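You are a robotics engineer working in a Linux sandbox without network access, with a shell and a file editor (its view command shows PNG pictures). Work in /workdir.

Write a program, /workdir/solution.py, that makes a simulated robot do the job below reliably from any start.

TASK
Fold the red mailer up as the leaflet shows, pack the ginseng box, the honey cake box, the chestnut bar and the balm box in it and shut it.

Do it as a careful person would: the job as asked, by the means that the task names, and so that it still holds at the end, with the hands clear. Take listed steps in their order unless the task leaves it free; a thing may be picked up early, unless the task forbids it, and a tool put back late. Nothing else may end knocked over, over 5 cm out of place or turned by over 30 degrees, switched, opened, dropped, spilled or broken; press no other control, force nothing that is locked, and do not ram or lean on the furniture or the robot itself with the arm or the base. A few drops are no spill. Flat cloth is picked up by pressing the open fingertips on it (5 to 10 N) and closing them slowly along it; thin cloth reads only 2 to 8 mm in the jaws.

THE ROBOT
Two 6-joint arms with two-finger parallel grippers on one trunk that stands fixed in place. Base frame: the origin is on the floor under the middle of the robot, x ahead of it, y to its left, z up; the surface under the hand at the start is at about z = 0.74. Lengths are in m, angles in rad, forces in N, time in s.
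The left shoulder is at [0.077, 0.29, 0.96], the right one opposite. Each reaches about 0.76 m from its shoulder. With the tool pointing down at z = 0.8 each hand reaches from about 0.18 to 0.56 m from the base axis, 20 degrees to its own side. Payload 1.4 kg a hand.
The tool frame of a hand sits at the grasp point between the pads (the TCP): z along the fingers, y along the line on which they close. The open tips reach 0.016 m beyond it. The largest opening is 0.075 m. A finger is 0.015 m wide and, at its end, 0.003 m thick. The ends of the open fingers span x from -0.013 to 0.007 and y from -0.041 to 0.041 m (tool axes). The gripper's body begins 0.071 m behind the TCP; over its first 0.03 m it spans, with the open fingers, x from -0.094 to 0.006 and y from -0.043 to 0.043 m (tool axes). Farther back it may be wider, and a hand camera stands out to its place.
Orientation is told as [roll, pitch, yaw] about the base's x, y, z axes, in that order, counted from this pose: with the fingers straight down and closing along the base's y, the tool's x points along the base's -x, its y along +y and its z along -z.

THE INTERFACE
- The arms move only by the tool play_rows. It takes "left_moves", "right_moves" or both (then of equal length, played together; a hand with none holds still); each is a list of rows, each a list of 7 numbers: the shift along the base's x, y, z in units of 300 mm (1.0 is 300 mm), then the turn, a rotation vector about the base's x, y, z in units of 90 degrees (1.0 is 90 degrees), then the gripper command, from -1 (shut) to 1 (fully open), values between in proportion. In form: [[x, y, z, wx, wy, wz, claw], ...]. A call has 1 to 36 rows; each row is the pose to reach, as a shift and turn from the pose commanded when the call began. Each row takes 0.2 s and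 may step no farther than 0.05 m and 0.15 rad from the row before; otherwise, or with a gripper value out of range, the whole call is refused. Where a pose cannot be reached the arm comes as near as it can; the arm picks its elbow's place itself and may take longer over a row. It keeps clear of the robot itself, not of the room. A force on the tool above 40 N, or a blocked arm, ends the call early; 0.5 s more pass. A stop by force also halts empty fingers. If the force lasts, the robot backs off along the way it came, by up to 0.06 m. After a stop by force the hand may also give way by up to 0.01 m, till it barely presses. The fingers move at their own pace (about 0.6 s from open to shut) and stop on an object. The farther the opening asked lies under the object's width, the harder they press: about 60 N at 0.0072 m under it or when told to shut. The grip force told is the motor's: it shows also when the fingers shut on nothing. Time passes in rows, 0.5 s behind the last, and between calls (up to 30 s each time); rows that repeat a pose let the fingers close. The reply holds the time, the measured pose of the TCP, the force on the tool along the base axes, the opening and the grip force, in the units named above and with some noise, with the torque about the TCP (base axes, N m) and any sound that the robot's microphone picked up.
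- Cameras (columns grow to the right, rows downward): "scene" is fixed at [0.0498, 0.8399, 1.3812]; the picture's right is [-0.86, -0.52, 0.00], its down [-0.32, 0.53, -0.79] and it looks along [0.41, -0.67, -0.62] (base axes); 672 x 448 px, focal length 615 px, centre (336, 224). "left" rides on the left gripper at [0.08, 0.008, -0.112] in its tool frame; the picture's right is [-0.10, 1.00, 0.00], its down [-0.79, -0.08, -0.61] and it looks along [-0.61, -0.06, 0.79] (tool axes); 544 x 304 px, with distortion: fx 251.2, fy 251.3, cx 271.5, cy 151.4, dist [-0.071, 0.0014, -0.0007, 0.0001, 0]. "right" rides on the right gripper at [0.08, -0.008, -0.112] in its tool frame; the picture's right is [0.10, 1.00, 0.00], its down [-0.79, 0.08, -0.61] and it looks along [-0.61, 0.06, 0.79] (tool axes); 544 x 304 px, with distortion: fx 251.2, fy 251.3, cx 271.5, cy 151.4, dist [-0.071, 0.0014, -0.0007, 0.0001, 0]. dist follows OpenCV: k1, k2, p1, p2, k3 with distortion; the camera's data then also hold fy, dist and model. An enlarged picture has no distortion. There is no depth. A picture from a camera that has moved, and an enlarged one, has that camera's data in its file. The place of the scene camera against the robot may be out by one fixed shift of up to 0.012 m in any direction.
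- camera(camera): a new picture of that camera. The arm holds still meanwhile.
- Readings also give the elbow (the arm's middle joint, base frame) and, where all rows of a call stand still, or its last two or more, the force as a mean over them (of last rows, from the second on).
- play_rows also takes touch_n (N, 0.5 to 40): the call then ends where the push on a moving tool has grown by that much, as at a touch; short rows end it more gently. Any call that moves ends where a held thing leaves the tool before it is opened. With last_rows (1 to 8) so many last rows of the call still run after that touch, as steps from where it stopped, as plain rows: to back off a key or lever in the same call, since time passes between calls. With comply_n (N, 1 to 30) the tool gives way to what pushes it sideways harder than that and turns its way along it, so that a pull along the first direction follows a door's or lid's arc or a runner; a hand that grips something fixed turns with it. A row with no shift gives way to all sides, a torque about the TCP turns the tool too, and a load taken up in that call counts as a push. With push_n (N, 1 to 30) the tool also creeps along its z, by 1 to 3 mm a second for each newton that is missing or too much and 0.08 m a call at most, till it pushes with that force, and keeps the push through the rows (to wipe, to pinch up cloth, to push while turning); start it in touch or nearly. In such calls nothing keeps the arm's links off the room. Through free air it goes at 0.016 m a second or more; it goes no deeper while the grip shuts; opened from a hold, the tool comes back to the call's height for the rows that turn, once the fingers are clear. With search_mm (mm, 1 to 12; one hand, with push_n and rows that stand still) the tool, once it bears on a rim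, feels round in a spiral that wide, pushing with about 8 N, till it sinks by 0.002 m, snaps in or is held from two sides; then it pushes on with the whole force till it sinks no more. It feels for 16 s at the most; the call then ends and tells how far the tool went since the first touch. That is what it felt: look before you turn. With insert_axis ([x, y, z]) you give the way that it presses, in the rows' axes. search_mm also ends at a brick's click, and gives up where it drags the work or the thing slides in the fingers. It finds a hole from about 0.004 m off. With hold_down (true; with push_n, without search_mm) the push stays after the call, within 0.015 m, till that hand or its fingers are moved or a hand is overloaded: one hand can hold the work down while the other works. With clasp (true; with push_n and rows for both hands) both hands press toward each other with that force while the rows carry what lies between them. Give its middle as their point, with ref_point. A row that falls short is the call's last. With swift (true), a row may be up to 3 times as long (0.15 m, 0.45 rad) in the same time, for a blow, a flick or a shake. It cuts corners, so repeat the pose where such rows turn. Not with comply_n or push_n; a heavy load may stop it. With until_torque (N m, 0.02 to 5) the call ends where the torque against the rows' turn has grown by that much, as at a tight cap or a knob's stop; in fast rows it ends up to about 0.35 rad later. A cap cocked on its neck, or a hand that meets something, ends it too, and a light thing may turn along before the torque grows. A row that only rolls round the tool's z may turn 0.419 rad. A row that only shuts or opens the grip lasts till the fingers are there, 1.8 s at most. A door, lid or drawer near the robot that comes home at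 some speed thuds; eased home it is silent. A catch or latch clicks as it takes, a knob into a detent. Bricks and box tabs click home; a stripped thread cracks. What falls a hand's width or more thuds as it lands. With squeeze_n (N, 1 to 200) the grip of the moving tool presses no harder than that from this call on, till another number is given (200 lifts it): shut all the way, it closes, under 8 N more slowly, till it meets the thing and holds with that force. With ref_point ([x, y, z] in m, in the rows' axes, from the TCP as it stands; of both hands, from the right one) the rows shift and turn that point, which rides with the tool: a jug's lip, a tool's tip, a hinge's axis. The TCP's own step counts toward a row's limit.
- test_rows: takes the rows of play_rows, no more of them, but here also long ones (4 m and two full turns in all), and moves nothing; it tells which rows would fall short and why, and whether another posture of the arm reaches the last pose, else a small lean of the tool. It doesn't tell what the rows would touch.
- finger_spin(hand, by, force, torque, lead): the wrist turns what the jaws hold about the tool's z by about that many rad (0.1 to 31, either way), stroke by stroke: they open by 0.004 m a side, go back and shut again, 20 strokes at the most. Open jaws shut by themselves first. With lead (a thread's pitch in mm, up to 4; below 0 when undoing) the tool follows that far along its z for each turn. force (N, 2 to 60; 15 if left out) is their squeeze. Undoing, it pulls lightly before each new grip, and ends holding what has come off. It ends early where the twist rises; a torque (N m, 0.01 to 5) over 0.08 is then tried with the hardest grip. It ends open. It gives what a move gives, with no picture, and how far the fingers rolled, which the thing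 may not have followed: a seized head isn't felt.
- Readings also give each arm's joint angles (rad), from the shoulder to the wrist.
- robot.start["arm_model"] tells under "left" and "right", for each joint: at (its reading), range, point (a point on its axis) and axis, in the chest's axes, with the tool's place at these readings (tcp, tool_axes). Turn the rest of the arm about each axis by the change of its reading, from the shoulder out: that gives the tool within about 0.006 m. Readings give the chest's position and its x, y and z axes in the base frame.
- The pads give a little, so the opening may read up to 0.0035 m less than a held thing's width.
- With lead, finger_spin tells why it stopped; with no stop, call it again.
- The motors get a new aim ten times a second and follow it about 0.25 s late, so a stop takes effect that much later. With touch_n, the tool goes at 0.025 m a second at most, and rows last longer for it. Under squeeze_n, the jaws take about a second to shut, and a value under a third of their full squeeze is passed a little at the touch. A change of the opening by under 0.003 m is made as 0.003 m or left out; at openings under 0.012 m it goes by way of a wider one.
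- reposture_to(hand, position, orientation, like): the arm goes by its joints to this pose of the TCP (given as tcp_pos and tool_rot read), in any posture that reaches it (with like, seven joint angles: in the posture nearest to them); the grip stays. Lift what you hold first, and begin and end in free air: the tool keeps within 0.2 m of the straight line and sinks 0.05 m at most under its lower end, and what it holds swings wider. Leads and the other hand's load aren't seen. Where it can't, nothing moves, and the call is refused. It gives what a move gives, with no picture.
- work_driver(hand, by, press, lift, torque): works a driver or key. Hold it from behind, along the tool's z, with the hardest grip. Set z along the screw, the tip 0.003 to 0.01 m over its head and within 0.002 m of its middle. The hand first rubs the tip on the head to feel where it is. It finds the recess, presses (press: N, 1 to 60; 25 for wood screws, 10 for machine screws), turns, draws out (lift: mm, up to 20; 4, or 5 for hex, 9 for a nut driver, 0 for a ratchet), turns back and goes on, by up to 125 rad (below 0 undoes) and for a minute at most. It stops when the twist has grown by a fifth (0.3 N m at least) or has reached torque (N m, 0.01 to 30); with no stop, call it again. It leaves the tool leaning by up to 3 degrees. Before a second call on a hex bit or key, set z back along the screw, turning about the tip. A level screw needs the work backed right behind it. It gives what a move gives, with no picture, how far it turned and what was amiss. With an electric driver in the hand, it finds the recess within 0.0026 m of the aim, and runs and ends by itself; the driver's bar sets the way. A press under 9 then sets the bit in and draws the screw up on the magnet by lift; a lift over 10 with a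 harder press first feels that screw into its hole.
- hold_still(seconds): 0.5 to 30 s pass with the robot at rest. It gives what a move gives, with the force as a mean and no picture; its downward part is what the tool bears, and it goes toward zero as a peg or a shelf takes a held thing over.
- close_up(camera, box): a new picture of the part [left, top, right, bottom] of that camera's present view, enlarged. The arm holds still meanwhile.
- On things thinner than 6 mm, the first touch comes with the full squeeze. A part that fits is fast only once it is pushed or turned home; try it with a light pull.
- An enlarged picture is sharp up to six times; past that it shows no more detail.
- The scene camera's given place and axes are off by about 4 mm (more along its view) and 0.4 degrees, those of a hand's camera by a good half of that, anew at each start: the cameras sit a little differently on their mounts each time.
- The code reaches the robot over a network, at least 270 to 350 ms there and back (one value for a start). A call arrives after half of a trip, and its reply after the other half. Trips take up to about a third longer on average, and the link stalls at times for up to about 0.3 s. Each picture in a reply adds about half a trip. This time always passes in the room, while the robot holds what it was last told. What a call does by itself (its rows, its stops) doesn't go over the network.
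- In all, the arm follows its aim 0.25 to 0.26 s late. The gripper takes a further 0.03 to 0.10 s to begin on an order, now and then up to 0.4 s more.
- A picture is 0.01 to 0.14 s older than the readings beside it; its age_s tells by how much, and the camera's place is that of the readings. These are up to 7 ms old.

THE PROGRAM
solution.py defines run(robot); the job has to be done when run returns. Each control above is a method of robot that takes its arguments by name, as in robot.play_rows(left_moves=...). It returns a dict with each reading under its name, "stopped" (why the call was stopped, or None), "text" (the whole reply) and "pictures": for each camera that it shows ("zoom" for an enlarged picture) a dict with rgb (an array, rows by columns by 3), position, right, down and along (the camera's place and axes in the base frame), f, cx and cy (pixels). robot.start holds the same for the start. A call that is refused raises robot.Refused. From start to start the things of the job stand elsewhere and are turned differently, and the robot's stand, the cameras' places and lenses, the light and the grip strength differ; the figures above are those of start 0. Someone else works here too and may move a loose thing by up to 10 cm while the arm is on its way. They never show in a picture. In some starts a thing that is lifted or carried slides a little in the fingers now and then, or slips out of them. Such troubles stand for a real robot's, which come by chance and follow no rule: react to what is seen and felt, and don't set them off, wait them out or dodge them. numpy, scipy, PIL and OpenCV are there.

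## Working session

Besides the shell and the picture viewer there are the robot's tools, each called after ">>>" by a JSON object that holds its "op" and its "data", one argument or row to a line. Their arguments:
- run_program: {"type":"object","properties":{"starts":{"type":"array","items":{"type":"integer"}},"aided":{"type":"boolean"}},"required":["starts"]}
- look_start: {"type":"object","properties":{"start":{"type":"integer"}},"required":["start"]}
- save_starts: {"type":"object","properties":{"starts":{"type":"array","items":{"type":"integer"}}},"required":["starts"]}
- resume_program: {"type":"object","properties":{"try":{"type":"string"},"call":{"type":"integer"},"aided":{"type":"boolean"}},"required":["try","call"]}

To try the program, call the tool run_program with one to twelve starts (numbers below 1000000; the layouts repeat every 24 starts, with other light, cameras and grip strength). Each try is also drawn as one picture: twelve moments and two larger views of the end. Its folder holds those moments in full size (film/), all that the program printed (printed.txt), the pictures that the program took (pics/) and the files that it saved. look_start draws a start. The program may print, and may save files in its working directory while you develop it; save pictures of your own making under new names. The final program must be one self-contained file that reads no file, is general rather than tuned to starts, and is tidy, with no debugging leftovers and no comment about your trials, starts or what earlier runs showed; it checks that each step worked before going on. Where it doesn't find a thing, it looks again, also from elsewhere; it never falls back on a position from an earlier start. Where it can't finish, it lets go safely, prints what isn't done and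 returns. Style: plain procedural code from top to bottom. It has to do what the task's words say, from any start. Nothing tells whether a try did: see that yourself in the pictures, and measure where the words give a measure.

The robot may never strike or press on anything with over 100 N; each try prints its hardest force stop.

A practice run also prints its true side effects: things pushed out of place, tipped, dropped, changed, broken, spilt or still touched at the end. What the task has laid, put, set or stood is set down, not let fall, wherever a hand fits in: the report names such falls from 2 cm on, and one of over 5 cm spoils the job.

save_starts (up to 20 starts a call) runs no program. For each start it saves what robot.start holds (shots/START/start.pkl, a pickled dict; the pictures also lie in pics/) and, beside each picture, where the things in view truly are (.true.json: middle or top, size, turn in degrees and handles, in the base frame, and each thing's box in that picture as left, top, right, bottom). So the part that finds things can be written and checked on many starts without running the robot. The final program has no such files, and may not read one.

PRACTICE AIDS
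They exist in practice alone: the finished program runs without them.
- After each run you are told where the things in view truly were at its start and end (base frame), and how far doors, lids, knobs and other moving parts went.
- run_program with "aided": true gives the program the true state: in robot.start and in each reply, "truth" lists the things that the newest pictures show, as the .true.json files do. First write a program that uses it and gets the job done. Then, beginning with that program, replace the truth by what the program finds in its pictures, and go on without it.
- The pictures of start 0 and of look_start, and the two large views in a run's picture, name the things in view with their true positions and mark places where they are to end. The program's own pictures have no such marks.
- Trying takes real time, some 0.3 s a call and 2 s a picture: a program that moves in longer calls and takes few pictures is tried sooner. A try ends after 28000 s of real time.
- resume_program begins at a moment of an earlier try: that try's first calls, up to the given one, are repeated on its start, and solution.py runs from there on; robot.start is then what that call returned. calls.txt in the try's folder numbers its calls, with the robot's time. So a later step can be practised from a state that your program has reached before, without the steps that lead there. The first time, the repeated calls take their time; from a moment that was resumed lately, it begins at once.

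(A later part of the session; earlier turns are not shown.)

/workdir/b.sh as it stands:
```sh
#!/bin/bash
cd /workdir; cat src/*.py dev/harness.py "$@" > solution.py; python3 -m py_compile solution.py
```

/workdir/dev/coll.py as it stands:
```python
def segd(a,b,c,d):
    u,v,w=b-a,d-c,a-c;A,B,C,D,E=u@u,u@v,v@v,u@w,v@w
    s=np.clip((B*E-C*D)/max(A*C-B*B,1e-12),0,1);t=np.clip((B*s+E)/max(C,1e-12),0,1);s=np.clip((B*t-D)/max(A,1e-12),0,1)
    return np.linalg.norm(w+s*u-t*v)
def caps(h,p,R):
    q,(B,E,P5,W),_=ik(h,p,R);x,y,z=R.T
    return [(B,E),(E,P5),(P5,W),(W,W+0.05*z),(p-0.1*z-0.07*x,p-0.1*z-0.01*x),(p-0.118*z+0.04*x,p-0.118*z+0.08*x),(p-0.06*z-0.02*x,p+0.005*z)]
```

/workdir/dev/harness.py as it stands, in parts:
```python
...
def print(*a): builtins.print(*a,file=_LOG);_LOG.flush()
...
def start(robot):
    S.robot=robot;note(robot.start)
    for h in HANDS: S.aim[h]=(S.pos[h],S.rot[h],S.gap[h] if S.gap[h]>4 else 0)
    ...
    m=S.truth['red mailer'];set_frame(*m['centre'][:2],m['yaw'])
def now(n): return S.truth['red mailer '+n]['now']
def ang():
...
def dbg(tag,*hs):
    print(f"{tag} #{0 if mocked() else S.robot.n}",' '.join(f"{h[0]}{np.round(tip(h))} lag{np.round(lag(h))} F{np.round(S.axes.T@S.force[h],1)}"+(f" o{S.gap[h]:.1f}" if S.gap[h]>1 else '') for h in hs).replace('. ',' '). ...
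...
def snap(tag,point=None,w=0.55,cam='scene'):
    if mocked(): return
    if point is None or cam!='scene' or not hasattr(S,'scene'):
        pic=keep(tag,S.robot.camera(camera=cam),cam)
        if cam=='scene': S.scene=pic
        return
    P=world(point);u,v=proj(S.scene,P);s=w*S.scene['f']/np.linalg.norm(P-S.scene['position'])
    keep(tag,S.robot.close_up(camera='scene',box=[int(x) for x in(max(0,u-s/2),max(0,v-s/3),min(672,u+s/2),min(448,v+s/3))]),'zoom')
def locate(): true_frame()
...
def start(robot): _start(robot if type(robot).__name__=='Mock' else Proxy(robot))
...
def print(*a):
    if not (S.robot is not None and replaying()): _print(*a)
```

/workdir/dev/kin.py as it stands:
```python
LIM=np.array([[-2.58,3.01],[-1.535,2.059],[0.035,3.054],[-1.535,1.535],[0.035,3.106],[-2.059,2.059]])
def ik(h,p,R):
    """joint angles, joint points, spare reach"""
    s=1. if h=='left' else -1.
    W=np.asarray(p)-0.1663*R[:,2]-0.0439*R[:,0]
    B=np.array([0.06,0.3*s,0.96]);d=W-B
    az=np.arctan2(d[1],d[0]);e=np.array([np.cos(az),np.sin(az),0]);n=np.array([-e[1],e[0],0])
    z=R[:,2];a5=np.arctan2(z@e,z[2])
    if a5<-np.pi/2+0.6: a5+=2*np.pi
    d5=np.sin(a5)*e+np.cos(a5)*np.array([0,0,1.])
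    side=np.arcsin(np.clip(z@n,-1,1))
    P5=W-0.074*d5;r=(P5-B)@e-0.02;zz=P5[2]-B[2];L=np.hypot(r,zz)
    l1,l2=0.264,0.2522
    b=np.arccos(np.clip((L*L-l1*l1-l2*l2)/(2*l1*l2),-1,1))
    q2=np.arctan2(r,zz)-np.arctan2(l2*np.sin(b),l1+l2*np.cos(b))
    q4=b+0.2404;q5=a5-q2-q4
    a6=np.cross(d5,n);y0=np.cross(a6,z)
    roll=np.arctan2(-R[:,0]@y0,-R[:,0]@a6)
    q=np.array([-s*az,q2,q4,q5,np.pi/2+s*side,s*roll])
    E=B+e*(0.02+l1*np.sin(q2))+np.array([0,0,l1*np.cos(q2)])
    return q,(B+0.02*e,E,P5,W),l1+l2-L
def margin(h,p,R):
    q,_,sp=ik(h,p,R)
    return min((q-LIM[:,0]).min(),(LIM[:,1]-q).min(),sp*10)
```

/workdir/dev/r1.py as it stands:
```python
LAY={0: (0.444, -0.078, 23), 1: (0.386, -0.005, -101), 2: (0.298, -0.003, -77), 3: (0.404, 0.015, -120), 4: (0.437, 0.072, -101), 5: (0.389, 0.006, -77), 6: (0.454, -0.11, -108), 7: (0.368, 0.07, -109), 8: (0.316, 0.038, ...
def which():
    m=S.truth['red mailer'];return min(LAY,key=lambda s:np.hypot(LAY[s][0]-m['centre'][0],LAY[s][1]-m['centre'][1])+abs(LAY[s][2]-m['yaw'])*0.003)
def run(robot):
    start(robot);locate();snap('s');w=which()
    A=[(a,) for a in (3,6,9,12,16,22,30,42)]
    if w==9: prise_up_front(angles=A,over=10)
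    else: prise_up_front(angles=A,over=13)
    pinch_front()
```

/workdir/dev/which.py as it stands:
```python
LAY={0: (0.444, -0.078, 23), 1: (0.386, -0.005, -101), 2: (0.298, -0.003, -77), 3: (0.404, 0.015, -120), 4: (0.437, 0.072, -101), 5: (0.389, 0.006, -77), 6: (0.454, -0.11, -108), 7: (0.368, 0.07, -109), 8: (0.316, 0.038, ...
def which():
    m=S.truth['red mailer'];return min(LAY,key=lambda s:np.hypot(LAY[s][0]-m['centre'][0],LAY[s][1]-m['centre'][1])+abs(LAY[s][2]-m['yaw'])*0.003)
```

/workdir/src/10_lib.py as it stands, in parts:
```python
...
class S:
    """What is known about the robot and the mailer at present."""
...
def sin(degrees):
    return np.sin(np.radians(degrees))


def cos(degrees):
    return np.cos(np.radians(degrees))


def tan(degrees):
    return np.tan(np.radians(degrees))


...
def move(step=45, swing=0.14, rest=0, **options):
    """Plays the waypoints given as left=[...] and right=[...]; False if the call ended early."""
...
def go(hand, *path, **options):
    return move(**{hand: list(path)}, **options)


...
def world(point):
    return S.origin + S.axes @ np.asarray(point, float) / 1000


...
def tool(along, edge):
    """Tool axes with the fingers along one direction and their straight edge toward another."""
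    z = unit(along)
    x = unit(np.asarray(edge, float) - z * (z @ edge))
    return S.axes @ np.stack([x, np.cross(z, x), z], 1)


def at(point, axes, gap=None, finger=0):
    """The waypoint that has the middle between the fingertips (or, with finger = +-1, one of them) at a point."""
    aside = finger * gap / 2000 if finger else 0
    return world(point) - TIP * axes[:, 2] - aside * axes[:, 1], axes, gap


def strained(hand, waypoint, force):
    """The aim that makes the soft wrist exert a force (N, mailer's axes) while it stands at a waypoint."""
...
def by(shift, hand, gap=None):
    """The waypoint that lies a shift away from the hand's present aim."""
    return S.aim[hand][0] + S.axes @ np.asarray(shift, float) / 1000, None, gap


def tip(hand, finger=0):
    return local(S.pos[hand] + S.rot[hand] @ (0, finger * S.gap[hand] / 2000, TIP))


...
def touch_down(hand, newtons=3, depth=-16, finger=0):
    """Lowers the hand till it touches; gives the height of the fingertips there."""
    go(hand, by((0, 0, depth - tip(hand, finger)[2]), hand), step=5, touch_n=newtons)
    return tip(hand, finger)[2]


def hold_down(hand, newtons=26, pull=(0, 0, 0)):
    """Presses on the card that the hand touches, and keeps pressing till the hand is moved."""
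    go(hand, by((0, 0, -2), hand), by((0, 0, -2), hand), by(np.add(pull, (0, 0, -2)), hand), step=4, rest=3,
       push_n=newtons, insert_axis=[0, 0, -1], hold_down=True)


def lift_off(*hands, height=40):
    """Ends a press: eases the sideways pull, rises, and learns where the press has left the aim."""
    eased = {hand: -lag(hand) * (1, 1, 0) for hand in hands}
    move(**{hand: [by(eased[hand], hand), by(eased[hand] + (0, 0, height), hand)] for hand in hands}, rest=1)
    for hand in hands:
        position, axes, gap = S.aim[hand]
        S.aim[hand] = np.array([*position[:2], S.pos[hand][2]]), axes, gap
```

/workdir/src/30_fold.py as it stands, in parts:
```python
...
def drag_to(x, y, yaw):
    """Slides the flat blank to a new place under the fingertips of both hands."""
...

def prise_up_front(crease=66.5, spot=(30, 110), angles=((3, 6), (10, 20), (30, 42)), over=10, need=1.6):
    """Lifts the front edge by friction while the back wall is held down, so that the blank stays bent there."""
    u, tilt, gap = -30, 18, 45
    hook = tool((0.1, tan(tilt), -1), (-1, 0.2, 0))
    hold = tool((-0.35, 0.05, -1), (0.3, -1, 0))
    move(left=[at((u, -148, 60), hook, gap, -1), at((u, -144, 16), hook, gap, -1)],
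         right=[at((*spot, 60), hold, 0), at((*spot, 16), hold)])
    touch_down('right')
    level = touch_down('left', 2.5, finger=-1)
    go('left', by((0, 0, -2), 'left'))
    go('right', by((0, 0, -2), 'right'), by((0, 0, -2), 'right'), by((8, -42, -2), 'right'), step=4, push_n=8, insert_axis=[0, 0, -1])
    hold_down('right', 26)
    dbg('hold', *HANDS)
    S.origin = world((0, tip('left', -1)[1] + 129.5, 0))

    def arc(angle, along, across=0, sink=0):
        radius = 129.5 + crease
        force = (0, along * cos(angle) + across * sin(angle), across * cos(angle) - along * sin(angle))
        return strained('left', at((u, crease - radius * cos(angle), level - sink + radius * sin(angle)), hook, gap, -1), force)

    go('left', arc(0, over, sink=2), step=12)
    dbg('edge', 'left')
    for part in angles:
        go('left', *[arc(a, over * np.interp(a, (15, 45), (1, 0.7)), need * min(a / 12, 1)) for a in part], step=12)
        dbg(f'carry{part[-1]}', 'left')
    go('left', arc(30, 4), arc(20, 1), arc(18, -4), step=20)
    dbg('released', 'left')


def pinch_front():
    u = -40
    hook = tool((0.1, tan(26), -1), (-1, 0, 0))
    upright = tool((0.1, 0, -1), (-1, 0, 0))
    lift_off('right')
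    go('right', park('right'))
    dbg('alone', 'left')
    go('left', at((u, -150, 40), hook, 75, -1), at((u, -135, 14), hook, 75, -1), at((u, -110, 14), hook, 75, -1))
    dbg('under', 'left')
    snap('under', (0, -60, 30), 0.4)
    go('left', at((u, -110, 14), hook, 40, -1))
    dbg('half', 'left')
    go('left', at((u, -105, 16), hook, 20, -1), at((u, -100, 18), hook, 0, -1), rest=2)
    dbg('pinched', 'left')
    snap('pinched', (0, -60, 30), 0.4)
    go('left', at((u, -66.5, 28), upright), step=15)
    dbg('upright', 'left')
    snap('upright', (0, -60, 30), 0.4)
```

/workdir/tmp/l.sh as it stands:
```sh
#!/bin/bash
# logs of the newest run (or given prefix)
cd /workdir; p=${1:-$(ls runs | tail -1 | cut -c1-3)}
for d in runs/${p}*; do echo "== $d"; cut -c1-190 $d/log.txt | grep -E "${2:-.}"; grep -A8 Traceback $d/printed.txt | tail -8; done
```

```bash
cd /workdir && python3 - <<'EOF'
p='/workdir/src/30_fold.py';s=open(p).read()
a=s.index("def prise_up_front");b=s.index("def pinch_front")
s=s[:a]+'''def prise_up_front(tilt, gap, over, crease=66.5, spot=(30, 110), need=1.6):
    """Lifts the front edge by friction while the back wall is held down, so that the blank stays bent there."""
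    u = -30
    hook = tool((0, tan(tilt), -1), (-1, 0, 0))
    hold = tool((-0.35, 0.05, -1), (0.3, -1, 0))
    move(left=[at((u, -148, 60), hook, gap, -1), at((u, -142, 16), hook, gap, -1)],
         right=[at((*spot, 60), hold, 0), at((*spot, 16), hold)])
    touch_down('right')
    level = touch_down('left', 2.5, finger=-1)
    go('left', by((0, 0, -2), 'left'))
    go('right', by((0, 0, -2), 'right'), by((0, 0, -2), 'right'), by((8, -42, -2), 'right'), step=4, push_n=8, insert_axis=[0, 0, -1])
    hold_down('right', 26)
    S.origin = world((0, tip('left', -1)[1] + 129.5, 0))

    def arc(angle, along, across=0, sink=0):
        radius = 129.5 + crease
        force = (0, along * cos(angle) + across * sin(angle), across * cos(angle) - along * sin(angle))
        return strained('left', at((u, crease - radius * cos(angle), level - sink + radius * sin(angle)), hook, gap, -1), force)

    go('left', arc(0, over, sink=3), step=12)
    dbg(f'edge {tilt} {gap} {over}', 'left')
    seen = []
    for a in (3, 6, 9, 12, 16, 22, 30, 42):
        go('left', arc(a, over * np.interp(a, (15, 45), (1, 0.7)), need * min(a / 12, 1)), step=12)
        seen.append((now('back wall'), round(float(np.linalg.norm(S.force['left'])))))
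        if a > 3 and now('back wall') < a / 3:
            break
    print(seen)
    go('left', arc(30, 4), arc(20, 1), arc(18, -4), step=20)
    dbg('released', 'left')
    return now('back wall') > 1


'''+s[b:]
open(p,'w').write(s)
EOF
cat dev/which.py > dev/r1.py; cat >> dev/r1.py <<'EOF'
def run(robot):
    start(robot);locate();snap('s');w=which()
    V=[(7,0,8),(2,0,8),(10,75,8),(7,0,12),(12,0,6)]
    k={9:0,13:1,1:2}.get(w,0)
    for i in range(5):
        if prise_up_front(*V[(k+i)%5]): break
        lift_off('right');locate()
        if S.origin[0]<0.385: drag_to(0.43,-0.02,-100);locate()
    pinch_front()
EOF
./b.sh dev/r1.py
```

```text
(no output)
```

>>> {"op": "run_program", "data": {
  "starts": [13,9],
  "aided": true
}}

```text
start 13: the program ran to its end; ended at 99 s after 57 calls; force stops 0; side effects: none; picture: runs/029_start13/film.png
truly, at the start (base frame, m): red mailer middle [0.409, -0.024, 0.741], turned -96.0 degrees; ginseng box middle [0.357, 0.38, 0.749], turned 17.0 degrees; red mailer inside top [0.412, -0.024, 0.743], turned -96.0 degrees; honey cake box middle [0.482, 0.359, 0.749], turned -44.0 degrees; chestnut bar middle [0.397, -0.418, 0.748], turned -82.0 degrees; balm box middle [0.484, -0.366, 0.749], turned -136.0 degrees; red mailer left front ear middle [0.326, 0.12, 0.741], turned to -0.0 degrees (shut 90.0, open 0.0); red mailer left outer wall middle [0.423, 0.115, 0.741], turned to 0.0 degrees (shut 90.0, open 0.0); red mailer front wall middle [0.311, -0.014, 0.741], turned to 0.0 degrees (shut 90.0, open 0.0); red mailer left wall top middle [0.426, 0.15, 0.741], turned to 0.0 degrees (shut 90.0, open 0.0); red mailer right front ear middle [0.299, -0.148, 0.741], turned to -0.0 degrees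 (shut 90.0, open 0.0); red mailer left inner wall middle [0.43, 0.184, 0.741], turned to 0.0 degrees (shut 90.0, open 0.0); red mailer right outer wall middle [0.394, -0.163, 0.741], turned to 0.0 degrees (shut 90.0, open 0.0); red mailer right wall top middle [0.391, -0.198, 0.741], turned to 0.0 degrees (shut 90.0, open 0.0); red mailer right inner wall middle [0.387, -0.232, 0.741], turned to 0.0 degrees (shut 90.0, open 0.0); red mailer left back ear middle [0.518, 0.1, 0.741], turned to 0.0 degrees (shut 90.0, open 0.0)
truly, at the end (base frame, m): red mailer middle [0.411, -0.012, 0.742], turned -101.0 degrees; ginseng box middle [0.357, 0.38, 0.749], turned 17.0 degrees; red mailer inside top [0.415, -0.012, 0.743], turned -101.0 degrees; honey cake box middle [0.482, 0.359, 0.749], turned -44.0 degrees; chestnut bar middle [0.397, -0.418, 0.748], turned -82.0 degrees; balm box middle [0.484, -0.366, 0.749], turned -136.0 degrees; red mailer front wall middle [0.315, 0.006, 0.742], turned to 0.1 degrees (shut 90.0, open 0.0); red mailer left front ear middle [0.341, 0.139, 0.742], turned to -0.1 degrees (shut 90.0, open 0.0); red mailer left outer wall middle [0.437, 0.126, 0.742], turned to 0.0 degrees (shut 90.0, open 0.0); red mailer right front ear middle [0.291, -0.126, 0.742], turned to -0.1 degrees (shut 90.0, open 0.0); red mailer left wall top middle [0.444, 0.16, 0.742], turned to 0.1 degrees (shut 90.0, open 0.0); red mailer back wall middle [0.508, -0.03, 0.742], turned to 1.7 degrees (shut 90.0, open 0.0); red mailer right outer wall middle [0.385, -0.149, 0.742], turned to 0.2 degrees (shut 90.0, open 0.0); red mailer left inner wall middle [0.45, 0.194, 0.742], turned to -0.0 degrees (shut 90.0, open 0.0); red mailer left back ear middle [0.531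, 0.103, 0.742], turned to 0.1 degrees (shut 90.0, open 0.0); red mailer right wall top middle [0.379, -0.184, 0.742], turned to 0.1 degrees (shut 90.0, open 0.0)
truly, parts that move: red mailer left front ear turns from 90 (shut) to 0 (open) degrees: -0 at the start, -0.1 to 0.1 on the way, -0.1 at the end; red mailer left outer wall turns from 90 (shut) to 0 (open) degrees: 0 at the start, 0 to 0.3 on the way, 0 at the end; red mailer front wall turns from 90 (shut) to 0 (open) degrees: 0 at the start, 0 to 6.3 on the way, 0.1 at the end; red mailer left wall top turns from 90 (shut) to 0 (open) degrees: 0 at the start, 0 to 0.1 on the way, 0.1 at the end; red mailer right front ear turns from 90 (shut) to 0 (open) degrees: -0 at the start, -0.1 to -0 on the way, -0.1 at the end; red mailer left inner wall turns from 90 (shut) to 0 (open) degrees: 0 at the start, 0 to 0 on the way, -0 at the end; red mailer right outer wall turns from 90 (shut) to 0 (open) degrees: 0 at the start, 0 to 1.1 on the way, 0.2 at the end; red mailer right wall top turns from 90 (shut) to 0 (open) degrees: 0 at the start, 0 to 0.1 on the way, 0.1 at the end

start 9: the program ran to its end; ended at 63 s after 40 calls; force stops 0; side effects: new year box front is still touched; picture: runs/029_start9/film.png
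truly, at the start (base frame, m): red mailer middle [0.415, -0.005, 0.741], turned -101.0 degrees; ginseng box middle [0.297, 0.29, 0.749], turned 129.0 degrees; red mailer inside top [0.419, -0.006, 0.743], turned -101.0 degrees; honey cake box middle [0.5, 0.316, 0.749], turned 163.0 degrees; chestnut bar middle [0.397, -0.38, 0.748], turned -159.0 degrees; balm box middle [0.519, -0.28, 0.749], turned -86.0 degrees; red mailer left front ear middle [0.345, 0.145, 0.741], turned to -0.0 degrees (shut 90.0, open 0.0); red mailer left wall top middle [0.448, 0.166, 0.741], turned to 0.0 degrees (shut 90.0, open 0.0); red mailer left outer wall middle [0.441, 0.132, 0.741], turned to 0.0 degrees (shut 90.0, open 0.0); red mailer left inner wall middle [0.454, 0.2, 0.741], turned to 0.0 degrees (shut 90.0, open 0.0); red mailer right front ear middle [0.295, -0.12, 0.741], turned to -0.0 degrees (shut 90.0, open 0.0); red mailer right wall top middle [0.382, -0.177, 0.741], turned to 0.0 degrees (shut 90.0, open 0.0); red mailer right outer wall middle [0.389, -0.143, 0.741], turned to 0.0 degrees (shut 90.0, open 0.0); red mailer right inner wall middle [0.376, -0.211, 0.741], turned to 0.0 degrees (shut 90.0, open 0.0); red mailer front wall middle [0.319, 0.013, 0.741], turned to 0.0 degrees (shut 90.0, open 0.0); red mailer left back ear middle [0.535, 0.109, 0.741], turned to 0.0 degrees (shut 90.0, open 0.0)
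truly, at the end (base frame, m): red mailer middle [0.401, 0.01, 0.742], turned -101.0 degrees; ginseng box middle [0.297, 0.29, 0.749], turned 129.0 degrees; red mailer inside top [0.405, 0.009, 0.744], turned -101.0 degrees; honey cake box middle [0.5, 0.316, 0.749], turned 163.0 degrees; chestnut bar middle [0.397, -0.38, 0.748], turned -159.0 degrees; balm box middle [0.519, -0.28, 0.749], turned -86.0 degrees; red mailer front wall middle [0.335, 0.022, 0.774], turned to 89.3 degrees (shut 90.0, open 0.0); red mailer left front ear middle [0.36, 0.155, 0.772], turned to 0.0 degrees (shut 90.0, open 0.0); red mailer left outer wall middle [0.427, 0.147, 0.742], turned to 0.6 degrees (shut 90.0, open 0.0); red mailer left wall top middle [0.433, 0.182, 0.742], turned to 0.0 degrees (shut 90.0, open 0.0); red mailer back wall middle [0.497, -0.008, 0.747], turned to 8.1 degrees (shut 90.0, open 0.0); red mailer right front ear middle [0.311, -0.11, 0.773], turned to 0.0 degrees (shut 90.0, open 0.0); red mailer left inner wall middle [0.439, 0.215, 0.742], turned to -0.0 degrees (shut 90.0, open 0.0); red mailer left back ear middle [0.52, 0.125, 0.746], turned to 0.1 degrees (shut 90.0, open 0.0); red mailer right outer wall middle [0.375, -0.128, 0.743], turned to 0.2 degrees (shut 90.0, open 0.0); red mailer right wall top middle [0.369, -0.162, 0.744], turned to -0.0 degrees (shut 90.0, open 0.0)
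truly, parts that move: red mailer left front ear turns from 90 (shut) to 0 (open) degrees: -0 at the start, -0 to -0 on the way, 0 at the end; red mailer left wall top turns from 90 (shut) to 0 (open) degrees: 0 at the start, 0 to 0 on the way, 0 at the end; red mailer left outer wall turns from 90 (shut) to 0 (open) degrees: 0 at the start, 0 to 1.1 on the way, 0.6 at the end; red mailer left inner wall turns from 90 (shut) to 0 (open) degrees: 0 at the start, 0 to 0 on the way, -0 at the end; red mailer right front ear turns from 90 (shut) to 0 (open) degrees: -0 at the start, -0 to -0 on the way, 0 at the end; red mailer right wall top turns from 90 (shut) to 0 (open) degrees: 0 at the start, 0 to 0 on the way, -0 at the end; red mailer right outer wall turns from 90 (shut) to 0 (open) degrees: 0 at the start, 0 to 1.9 on the way, 0.2 at the end; red mailer right inner wall turns from 90 (shut) to 0 (open) degrees: 0 at the start, 0 to 0 on the way, 0 at the end
```

```bash
cd /workdir && tmp/l.sh "" "^(edge|\[|rel|alone|under|half|pinch|upr|  )"
```

```text
== runs/029_start13
edge 2 0 8 #8 l[ -28 -127  -1] lag[ 8 25 -0] F[-0.1 -8.4 12.4]  |M[-4.  0.  2.] -96
[(2.0, 5), (4.6, 5), (7.0, 4), (9.9, 6), (0.1, 1)]
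released #14 l[ -36 -132  63] lag[ 0 -2 -1] F[ 1.6 -0.1 0.4]  |M[-4.  0.  2.] -97
edge 10 75 8 #22 l[-30 -90  7] lag[10 25 2] F[-0.9 -7.7 10.7] o74.9  |M[-4. -0.  2.] -97
[(1.9, 4), (4.6, 5), (0.1, 0)]
released #26 l[-35 -94 68] lag[ 0 -2 -0] F[ 1.8 1.3 -1 ] o74.5  |M[-4. -0.  2.] -97
edge 7 0 12 #40 l[ -30 -126  -2] lag[14 39 5] F[ 2.5 -12.6 17.6]  |M[-5. -2.  2.] -100
[(1.6, 9), (4.6, 8), (7.2, 10), (9.6, 10), (12.8, 10), (17.6, 9), (1.6, 1)]
released #48 l[ -35 -133  58] lag[-1 -1 2] F[-0.7 -1.3 -0.9] bw=2 |M[-6. -1.  3.] -101 tilt2
alone #50 l[ -35 -133  58] lag[-1 -1 2] F[-1 -0.1 0 ] bw=2 |M[-6. -1.  2.] -101
under #51 l[-40 -77 30] lag[ 0 0 -0] F[-1 -0.2 0.4] o74.9 bw=2 |M[-6. -1.  2.] -101
half #53 l[-40 -93 22] lag[-0 1 1] F[-0.4 0.7 -0.5] o40.2 bw=2 |M[-6. -1.  2.] -101
pinched #54 l[ -39 -100  18] lag[-1 -0 0] F[0.3 0.6 0.3] bw=2 |M[-6. -1.  2.] -101
upright #56 l[-41 -67 27] lag[1 0 1] F[-1.3 -1.8 0.2] bw=2 |M[-6. -1.  2.] -101
== runs/029_start9
edge 7 0 8 #8 l[ -33 -128  3] lag[13 27 1] F[ 1.1 -6.6 14.2]  |M[-4.  3.  2.] -101
[(1.7, 8), (4.6, 6), (6.9, 6), (9.7, 6), (0.1, 1)]
released #14 l[ -35 -133  66] lag[-0 -1 -2] F[-1.3 -0.1 0.3]  |M[-5.  3.  2.] -101
edge 2 0 8 #22 l[ -33 -126  2] lag[13 27 -1] F[-0.2 -9.3 7.2]  |M[-5.  3.  2.] -102
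[(1.7, 6), (4.4, 5), (7.3, 7), (10.0, 6), (13.6, 6), (19.2, 6), (27.2, 6), (40.2, 4)]
released #31 l[ -35 -132  66] lag[-1 -3 -2] F[ 1.1 1.2 -0.5] bw=11 fw=1 row=2 |M[-6.  4. 14.] -103 tilt11
alone #33 l[ -35 -132  66] lag[-1 -3 -2] F[-0.2 0.4 0.2] bw=11 fw=1 low=1 row=1 |M[-6.  4. 15.] -103 tilt11
under #34 l[-41 -75 32] lag[ 1 -1 -2] F[-0.2 -1.8 0.2] o74.9 bw=11 fw=1 |M[-6.  5. 15.] -103 tilt11
half #36 l[-41 -88 25] lag[ 1 -4 -2] F[0.6 0.2 1.7] o40.3 bw=12 fw=6 |M[-7.  8. 13.] -102 tilt10
pinched #37 l[-36 -82 29] lag[ -4 -18 -11] F[-0.6 1.5 6.1] o6.1 bw=8 fw=52 |M[-7.  8.  1.] -101
upright #39 l[-41 -59 32] lag[ 1 -8 -4] F[ 1.1 -0.1 5.4] o2.2 bw=8 fw=89 |M[-7.  8.  2.] -101
```

```bash
cd /workdir
cat dev/which.py > dev/r4.py; cat >> dev/r4.py <<'EOF'
def trial(tilt,yaw,side,N,sink=3):
    u=-40
    e=(-cos(yaw),sin(yaw),0)
    hook=tool((tan(side),tan(tilt),-1),e);hold=tool((-0.35,0.05,-1),(0.8,-0.6,0))
    move(left=[at((u,-150,35),hook,0),at((u,-143,16),hook)],right=[at((0,50,30),hold,0),at((0,50,16),hold)])
    touch_down('right');level=touch_down('left',2.5);go('left',by((0,0,-2),'left'))
    go('right',by((0,0,-2),'right'),by((0,0,-2),'right'),by((8,-42,-2),'right'),step=5,push_n=8,insert_axis=[0,0,-1])
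    hold_down('right',28);v=tip('left')[1]
    go('left',strained('left',at((u,v,level-sink),hook),(0,N,0)),step=12)
    seen=[]
    for z in (2,4,6,8,10,12):
        go('left',strained('left',at((u,v+z*z/126,level+z),hook),(0,N,z/4)),step=12)
        a=now('front wall');seen.append(f"{a}/{np.hypot(*S.force['left'][:2]):.0f}")
        if z>2 and a<float(seen[-2].split('/')[0])+0.3: break
    print('T',(tilt,yaw,side,N,sink),' '.join(seen))
    go('left',at((u,-150,35),hook))
    go('right',by((0,0,4),'right'),by((-14,36+np.clip((0.42-S.origin[0])*1e3,-10,25),4),'right'),step=5,push_n=8,insert_axis=[0,0,-1])
    lift_off('right',height=30);locate()
def run(robot):
    start(robot);locate();w=which()
    V={9:[(2,0,0,8),(2,0,0,12),(-4,0,0,8),(-4,0,0,12),(8,0,0,12),(0,90,0,8),(0,90,0,12),(-5,90,0,12)],
       13:[(2,0,0,12),(-4,0,0,12),(-10,0,0,12),(0,45,0,12),(-5,45,5,12),(0,90,0,12),(2,0,0,12,6),(8,0,0,12)]}[w]
    for v in V: trial(*v)
EOF
./b.sh dev/r4.py; python3 dev/mock.py 0.409 -0.024 -96
```

```text
(0.409, -0.024, -96.0)Traceback (most recent call last):
  File "/workdir/dev/mock.py", line 46, in <module>
    print(m);R=Mock(*m);G['run'](R);dbg('end');print('  time',round(R.t))
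                        ~~~~~~~~^^^
  File "<string>", line 383, in run
  File "<string>", line 373, in trial
  File "<string>", line 300, in now
KeyError: 'red mailer front wall'
```

```bash
cd /workdir && sed -i "s/^def now(n): return S.truth\['red mailer '+n\]\['now'\]/def now(n): return 0 if mocked() else S.truth['red mailer '+n]['now']/" dev/harness.py && sed -i "s/print('T',(tilt/dbg(str((tilt,yaw))) if mocked() else print('T',(tilt/" dev/r4.py && ./b.sh dev/r4.py; python3 dev/mock.py 0.409 -0.024 -96;python3 dev/mock.py 0.415 -0.005 -101
```

```text
(0.409, -0.024, -96.0)
  (2, 0): arms=-6(21)
  (-4, 0): arms=-24(21)
  (-10, 0): arms=-43(21)
  (0, 45): arms=-42(21)
  (0, 90): lJ=-11(j6) slab=-3(l4)
  (2, 0): lJ=-10(j6) slab=-4(l4) arms=-6(21)
  (8, 0): arms=-5(21)
  time 165
(0.415, -0.005, -101.0)
  (2, 0): arms=4(21)
  (2, 0): arms=3(21)
  (-4, 0): arms=-16(21)
  (-4, 0): arms=-18(21)
  (8, 0): arms=-15(21)
  (0, 90): lJ=-21(j6)
  (0, 90): lJ=-22(j6) arms=7(52)
  (-5, 90): lJ=-24(j6) arms=-1(52)
  end: lJ=-23(j6)
  time 161
```

```bash
cd /workdir && python3 - <<'EOF'
p='dev/r4.py';s=open(p).read()
s=s.replace("hold=tool((-0.35,0.05,-1),(0.8,-0.6,0))","hold=tool((-0.45,-0.05,-1),(-0.1,-1,0))").replace("(0,50,30)","(-10,52,30)").replace("(0,50,16)","(-10,52,16)").replace("u=-40","u=-50")
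s=s[:s.index("    V={")]+'''    V={9:[(2,0,0,8),(2,0,0,12),(-3,0,0,8),(-3,0,0,12),(8,0,0,12),(0,55,0,12),(2,0,0,5)],
       13:[(2,0,0,12),(-3,0,0,12),(0,45,0,12),(-3,45,5,12),(2,0,0,12,6),(8,0,0,12),(2,0,0,8)]}[w]
    for v in V: trial(*v)
'''
open(p,'w').write(s)
EOF
./b.sh dev/r4.py; python3 dev/mock.py 0.409 -0.024 -96;python3 dev/mock.py 0.415 -0.005 -101
```

```text
(0.409, -0.024, -96.0)
  (2, 0): arms=5(45)
  (-3, 0): arms=-5(45)
  (2, 0): arms=5(45)
  time 142
(0.415, -0.005, -101.0)
  (2, 0): arms=2(45)
  (-3, 0): arms=2(45)
  (-3, 0): arms=-8(45)
  time 141
```

```bash
cd /workdir && sed -i 's/(-0.1,-1,0))/(0.2,-1,0))/' dev/r4.py && ./b.sh dev/r4.py; python3 dev/mock.py 0.409 -0.024 -96;python3 dev/mock.py 0.415 -0.005 -101
```

```text
(0.409, -0.024, -96.0)
  (-3, 0): arms=5(45)
  time 142
(0.415, -0.005, -101.0)
  (-3, 0): arms=2(45)
  time 141
```

>>> {"op": "run_program", "data": {
  "starts": [13,9],
  "aided": true
}}

```text
start 13: the program ran to its end; ended at 168 s after 99 calls; force stops 2, the hardest at 40 N; side effects: none; picture: runs/030_start13/film.png
truly, at the start (base frame, m): red mailer middle [0.409, -0.024, 0.741], turned -96.0 degrees; ginseng box middle [0.357, 0.38, 0.749], turned 17.0 degrees; red mailer inside top [0.412, -0.024, 0.743], turned -96.0 degrees; honey cake box middle [0.482, 0.359, 0.749], turned -44.0 degrees; chestnut bar middle [0.397, -0.418, 0.748], turned -82.0 degrees; balm box middle [0.484, -0.366, 0.749], turned -136.0 degrees; red mailer left front ear middle [0.326, 0.12, 0.741], turned to -0.0 degrees (shut 90.0, open 0.0); red mailer left outer wall middle [0.423, 0.115, 0.741], turned to 0.0 degrees (shut 90.0, open 0.0); red mailer front wall middle [0.311, -0.014, 0.741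], turned to 0.0 degrees (shut 90.0, open 0.0); red mailer left wall top middle [0.426, 0.15, 0.741], turned to 0.0 degrees (shut 90.0, open 0.0); red mailer right front ear middle [0.299, -0.148, 0.741], turned to -0.0 degrees (shut 90.0, open 0.0); red mailer left inner wall middle [0.43, 0.184, 0.741], turned to 0.0 degrees (shut 90.0, open 0.0); red mailer right outer wall middle [0.394, -0.163, 0.741], turned to 0.0 degrees (shut 90.0, open 0.0); red mailer right wall top middle [0.391, -0.198, 0.741], turned to 0.0 degrees (shut 90.0, open 0.0); red mailer right inner wall middle [0.387, -0.232, 0.741], turned to 0.0 degrees (shut 90.0, open 0.0); red mailer left back ear middle [0.518, 0.1, 0.741], turned to 0.0 degrees (shut 90.0, open 0.0)
truly, at the end (base frame, m): red mailer middle [0.43, 0.105, 0.741], turned -108.0 degrees; ginseng box middle [0.357, 0.38, 0.749], turned 17.0 degrees; red mailer inside top [0.433, 0.104, 0.743], turned -108.0 degrees; honey cake box middle [0.488, 0.371, 0.749], turned -29.0 degrees; chestnut bar middle [0.397, -0.418, 0.748], turned -82.0 degrees; balm box middle [0.484, -0.366, 0.749], turned -136.0 degrees; red mailer back wall middle [0.523, 0.075, 0.742], turned to 0.0 degrees (shut 90.0, open 0.0); red mailer front wall middle [0.336, 0.135, 0.742], turned to 0.5 degrees (shut 90.0, open 0.0); red mailer left back ear middle [0.563, 0.204, 0.742], turned to 0.2 degrees (shut 90.0, open 0.0); red mailer lid middle [0.615, 0.045, 0.742], turned to -0.0 degrees (shut 90.0, open 0.0); red mailer right front ear middle [0.296, 0.006, 0.742], turned to 0.2 degrees (shut 90.0, open 0.0); red mailer left outer wall middle [0.472, 0.238, 0.742], turned to 0.0 degrees (shut 90.0, open 0.0); red mailer left lid wing middle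 [0.653, 0.16, 0.742], turned to -0.0 degrees (shut 90.0, open 0.0); red mailer left front ear middle [0.379, 0.263, 0.742], turned to 0.1 degrees (shut 90.0, open 0.0); red mailer right back ear middle [0.48, -0.053, 0.742], turned to 0.4 degrees (shut 90.0, open 0.0); red mailer left wall top middle [0.483, 0.272, 0.742], turned to 0.0 degrees (shut 90.0, open 0.0)
truly, parts that move: red mailer left front ear turns from 90 (shut) to 0 (open) degrees: -0 at the start, -0 to 0.1 on the way, 0.1 at the end; red mailer left outer wall turns from 90 (shut) to 0 (open) degrees: 0 at the start, 0 to 0.2 on the way, 0 at the end; red mailer front wall turns from 90 (shut) to 0 (open) degrees: 0 at the start, 0 to 8.7 on the way, 0.5 at the end; red mailer left wall top turns from 90 (shut) to 0 (open) degrees: 0 at the start, 0 to 0 on the way, 0 at the end; red mailer right front ear turns from 90 (shut) to 0 (open) degrees: -0 at the start, -0 to 0.2 on the way, 0.2 at the end; red mailer left inner wall turns from 90 (shut) to 0 (open) degrees: 0 at the start, 0 to 0 on the way, 0 at the end; red mailer right outer wall turns from 90 (shut) to 0 (open) degrees: 0 at the start, 0 to 0.3 on the way, 0.2 at the end; red mailer right wall top turns from 90 (shut) to 0 (open) degrees: 0 at the start, 0 to 0 on the way, 0 at the end

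start 9: the program ran to its end; ended at 161 s after 100 calls; force stops 4, the hardest at 40 N; side effects: none; picture: runs/030_start9/film.png
truly, at the start (base frame, m): red mailer middle [0.415, -0.005, 0.741], turned -101.0 degrees; ginseng box middle [0.297, 0.29, 0.749], turned 129.0 degrees; red mailer inside top [0.419, -0.006, 0.743], turned -101.0 degrees; honey cake box middle [0.5, 0.316, 0.749], turned 163.0 degrees; chestnut bar middle [0.397, -0.38, 0.748], turned -159.0 degrees; balm box middle [0.519, -0.28, 0.749], turned -86.0 degrees; red mailer left front ear middle [0.345, 0.145, 0.741], turned to -0.0 degrees (shut 90.0, open 0.0); red mailer left wall top middle [0.448, 0.166, 0.741], turned to 0.0 degrees (shut 90.0, open 0.0); red mailer left outer wall middle [0.441, 0.132, 0.741], turned to 0.0 degrees (shut 90.0, open 0.0); red mailer left inner wall middle [0.454, 0.2, 0.741], turned to 0.0 degrees (shut 90.0, open 0.0); red mailer right front ear middle [0.295, -0.12, 0.741], turned to -0.0 degrees (shut 90.0, open 0.0); red mailer right wall top middle [0.382, -0.177, 0.741], turned to 0.0 degrees (shut 90.0, open 0.0); red mailer right outer wall middle [0.389, -0.143, 0.741], turned to 0.0 degrees (shut 90.0, open 0.0); red mailer right inner wall middle [0.376, -0.211, 0.741], turned to 0.0 degrees (shut 90.0, open 0.0); red mailer front wall middle [0.319, 0.013, 0.741], turned to 0.0 degrees (shut 90.0, open 0.0); red mailer left back ear middle [0.535, 0.109, 0.741], turned to 0.0 degrees (shut 90.0, open 0.0)
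truly, at the end (base frame, m): red mailer middle [0.425, 0.141, 0.741], turned -123.0 degrees; ginseng box middle [0.297, 0.29, 0.749], turned 129.0 degrees; red mailer inside top [0.429, 0.138, 0.743], turned -123.0 degrees; honey cake box middle [0.543, 0.383, 0.749], turned 147.0 degrees; balm box middle [0.519, -0.28, 0.749], turned -86.0 degrees; red mailer back wall middle [0.508, 0.087, 0.742], turned to 0.0 degrees (shut 90.0, open 0.0); red mailer front wall middle [0.343, 0.194, 0.742], turned to 0.1 degrees (shut 90.0, open 0.0); red mailer left back ear middle [0.58, 0.201, 0.742], turned to 0.6 degrees (shut 90.0, open 0.0); red mailer lid middle [0.589, 0.035, 0.742], turned to -0.1 degrees (shut 90.0, open 0.0); red mailer left front ear middle [0.418, 0.306, 0.742], turned to 0.1 degrees (shut 90.0, open 0.0); red mailer left outer wall middle [0.502, 0.258, 0.742], turned to 0.2 degrees (shut 90.0, open 0.0); red mailer right back ear middle [0.433, -0.025, 0.742], turned to 0.0 degrees (shut 90.0, open 0.0); red mailer left lid wing middle [0.656, 0.135, 0.742], turned to 0.3 degrees (shut 90.0, open 0.0); red mailer right front ear middle [0.271, 0.08, 0.742], turned to 0.2 degrees (shut 90.0, open 0.0); red mailer right outer wall middle [0.349, 0.023, 0.742], turned to 0.2 degrees (shut 90.0, open 0.0); red mailer left wall top middle [0.52, 0.287, 0.742], turned to 0.2 degrees (shut 90.0, open 0.0)
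truly, parts that move: red mailer left front ear turns from 90 (shut) to 0 (open) degrees: -0 at the start, -0 to 0.1 on the way, 0.1 at the end; red mailer left wall top turns from 90 (shut) to 0 (open) degrees: 0 at the start, 0 to 0.2 on the way, 0.2 at the end; red mailer left outer wall turns from 90 (shut) to 0 (open) degrees: 0 at the start, 0 to 0.2 on the way, 0.2 at the end; red mailer left inner wall turns from 90 (shut) to 0 (open) degrees: 0 at the start, 0 to 0.1 on the way, 0.1 at the end; red mailer right front ear turns from 90 (shut) to 0 (open) degrees: -0 at the start, -0 to 0.2 on the way, 0.2 at the end; red mailer right wall top turns from 90 (shut) to 0 (open) degrees: 0 at the start, -0.1 to 0 on the way, -0.1 at the end; red mailer right outer wall turns from 90 (shut) to 0 (open) degrees: 0 at the start, 0 to 0.3 on the way, 0.2 at the end; red mailer right inner wall turns from 90 (shut) to 0 (open) degrees: 0 at the start, 0 to 0 on the way, 0 at the end
```

```bash
cd /workdir && tmp/l.sh
```

```text
== runs/030_start13
T (2, 0, 0, 12, 3) 0.1/11 0.5/10 2.2/9 4.5/9 6.0/9 8.0/9
T (-3, 0, 0, 12, 3) 0.0/10 0.0/8
   !! left hand out of reach, approached as far as the arm can: row 7 (row 7: the arm would meet the robot's body; short by 0.019 m and 0.0 rad)
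   !! left hand out of reach, approached as far as the arm can: row 1 (row 1: the arm would meet the robot's body; short by 0.004 m and 0.0 rad)
T (0, 45, 0, 12, 3) 0.5/1 0.5/1
T (-3, 45, 5, 12, 3) 0.5/1 0.5/1
T (2, 0, 0, 12, 6) 0.5/11 1.4/9 2.7/11 4.3/11 7.1/9 8.7/10
T (8, 0, 0, 12, 3) 0.2/10 0.7/10 3.2/10 5.2/10 0.4/0
   !! stopped in row 2 (right hand): the force on the tool passed its limit at 40 N (the readings are from after the stop); the commanded pose is 
T (2, 0, 0, 8, 3) 0.4/7 1.6/5 3.7/5 4.3/6 4.6/7 4.9/6
   !! stopped in row 2 (right hand): the force on the tool passed its limit at 40 N (the readings are from after the stop); the commanded pose is 
== runs/030_start9
T (2, 0, 0, 8, 3) 0.0/4 0.9/5 2.3/6 4.9/7 7.2/5 9.3/7
   !! stopped in row 1 (right hand): the force on the tool passed its limit at 40 N (the readings are from after the stop); the commanded pose is 
   !! stopped in row 1 (right hand): the force on the tool passed its limit at 40 N (the readings are from after the stop); the commanded pose is 
T (2, 0, 0, 12, 3) -0.0/8 0.6/1 1.8/6 2.1/6 3.1/5 4.3/6
T (-3, 0, 0, 8, 3) 0.3/5 1.8/7 3.2/7 4.5/7 7.9/8 9.4/5
T (-3, 0, 0, 12, 3) 0.0/8 0.0/9
   !! stopped in row 2 (right hand): the force on the tool passed its limit at 40 N (the readings are from after the stop); the commanded pose is 
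   !! stopped in row 1 (right hand): the force on the tool passed its limit at 40 N (the readings are from after the stop); the commanded pose is 
T (8, 0, 0, 12, 3) 0.3/11 1.3/1 1.3/10
   !! left hand out of reach, approached as far as the arm can: row 5 (row 5: joint 6 at its end (1 is at the shoulder); short by 0.002 m and 0.052 rad)
   !! left hand out of reach, approached as far as the arm can: row 1 (row 1: joint 6 at its end (1 is at the shoulder); short by 0.008 m and 0.07 rad)
   !! left hand out of reach, approached as far as the arm can: row 1 (row 1: joint 6 at its end (1 is at the shoulder); short by 0.01 m and 0.07 rad)
   !! left hand out of reach, approached as far as the arm can: row 1 (row 1: joint 6 at its end (1 is at the shoulder); short by 0.009 m and 0.07 rad)
T (0, 55, 0, 12, 3) 0.9/2 0.9/2
   !! left hand out of reach, approached as far as the arm can: row 1 (row 1: joint 6 at its end (1 is at the shoulder); short by 0.013 m and 0.14 rad)
   !! right hand out of reach, approached as far as the arm can: row 1 (row 1: the arm is stretched; short by 0.007 m and 0.0 rad)
T (2, 0, 0, 5, 3) 2.2/3 3.9/3 5.7/4 7.9/4 0.1/1
```

```bash
cd /workdir
cat dev/which.py > dev/r4.py; cat >> dev/r4.py <<'EOF'
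def run(robot):
    start(robot);locate();w=which()
    tilt,N,crease,spot,dz={9:(7,8,66.5,(30,110),2),13:(2,8,66.5,(30,110),2),14:(2,9,-66.5,(-10,52),1.5)}[w]
    if w==14: drag_to(0.42,-0.02,-97);locate()
    u=-30 if crease>0 else -50;R=129.5+crease
    hook=tool((0,tan(tilt),-1),(-1,0,0));hold=tool((-0.45,-0.05,-1),(0.2,-1,0))
    move(left=[at((u,-150,45),hook,0),at((u,-143,16),hook)],right=[at((*spot,40),hold,0),at((*spot,16),hold)])
    touch_down('right');level=touch_down('left',2.5);go('left',by((0,0,-2),'left'))
    go('right',by((0,0,-2),'right'),by((0,0,-2),'right'),by((8,-42,-2),'right'),step=5,push_n=8,insert_axis=[0,0,-1])
    hold_down('right',24);v=tip('left')[1]
    go('left',strained('left',at((u,v,level-4),hook),(0,N,0)),step=12)
    out=[]
    for z in np.arange(0,70 if crease>0 else 45,dz):
        a=np.degrees(np.arcsin(z/R));T=0.28/R*1000*min(a/12,1)
        go('left',strained('left',at((u,v+R*(1-cos(a)),level+z),hook),(0,N*cos(a)+T*sin(a),T*cos(a)-N*sin(a))),step=12)
        bw=S.truth.get('red mailer back wall',{'now':0})['now'] if crease>0 else 0;fw=now('front wall');e=133*sin(bw)+63*sin(bw+fw);t=tip('left')
        out.append(f"{bw+fw:.0f}:{t[2]-level-e:.1f},{t[0]-u:.0f},{np.hypot(*S.force['left'][:2]):.0f}")
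        if z>10 and e<2: break
    print(' '.join(out))
EOF
./b.sh dev/r4.py
```

```text
(no output)
```

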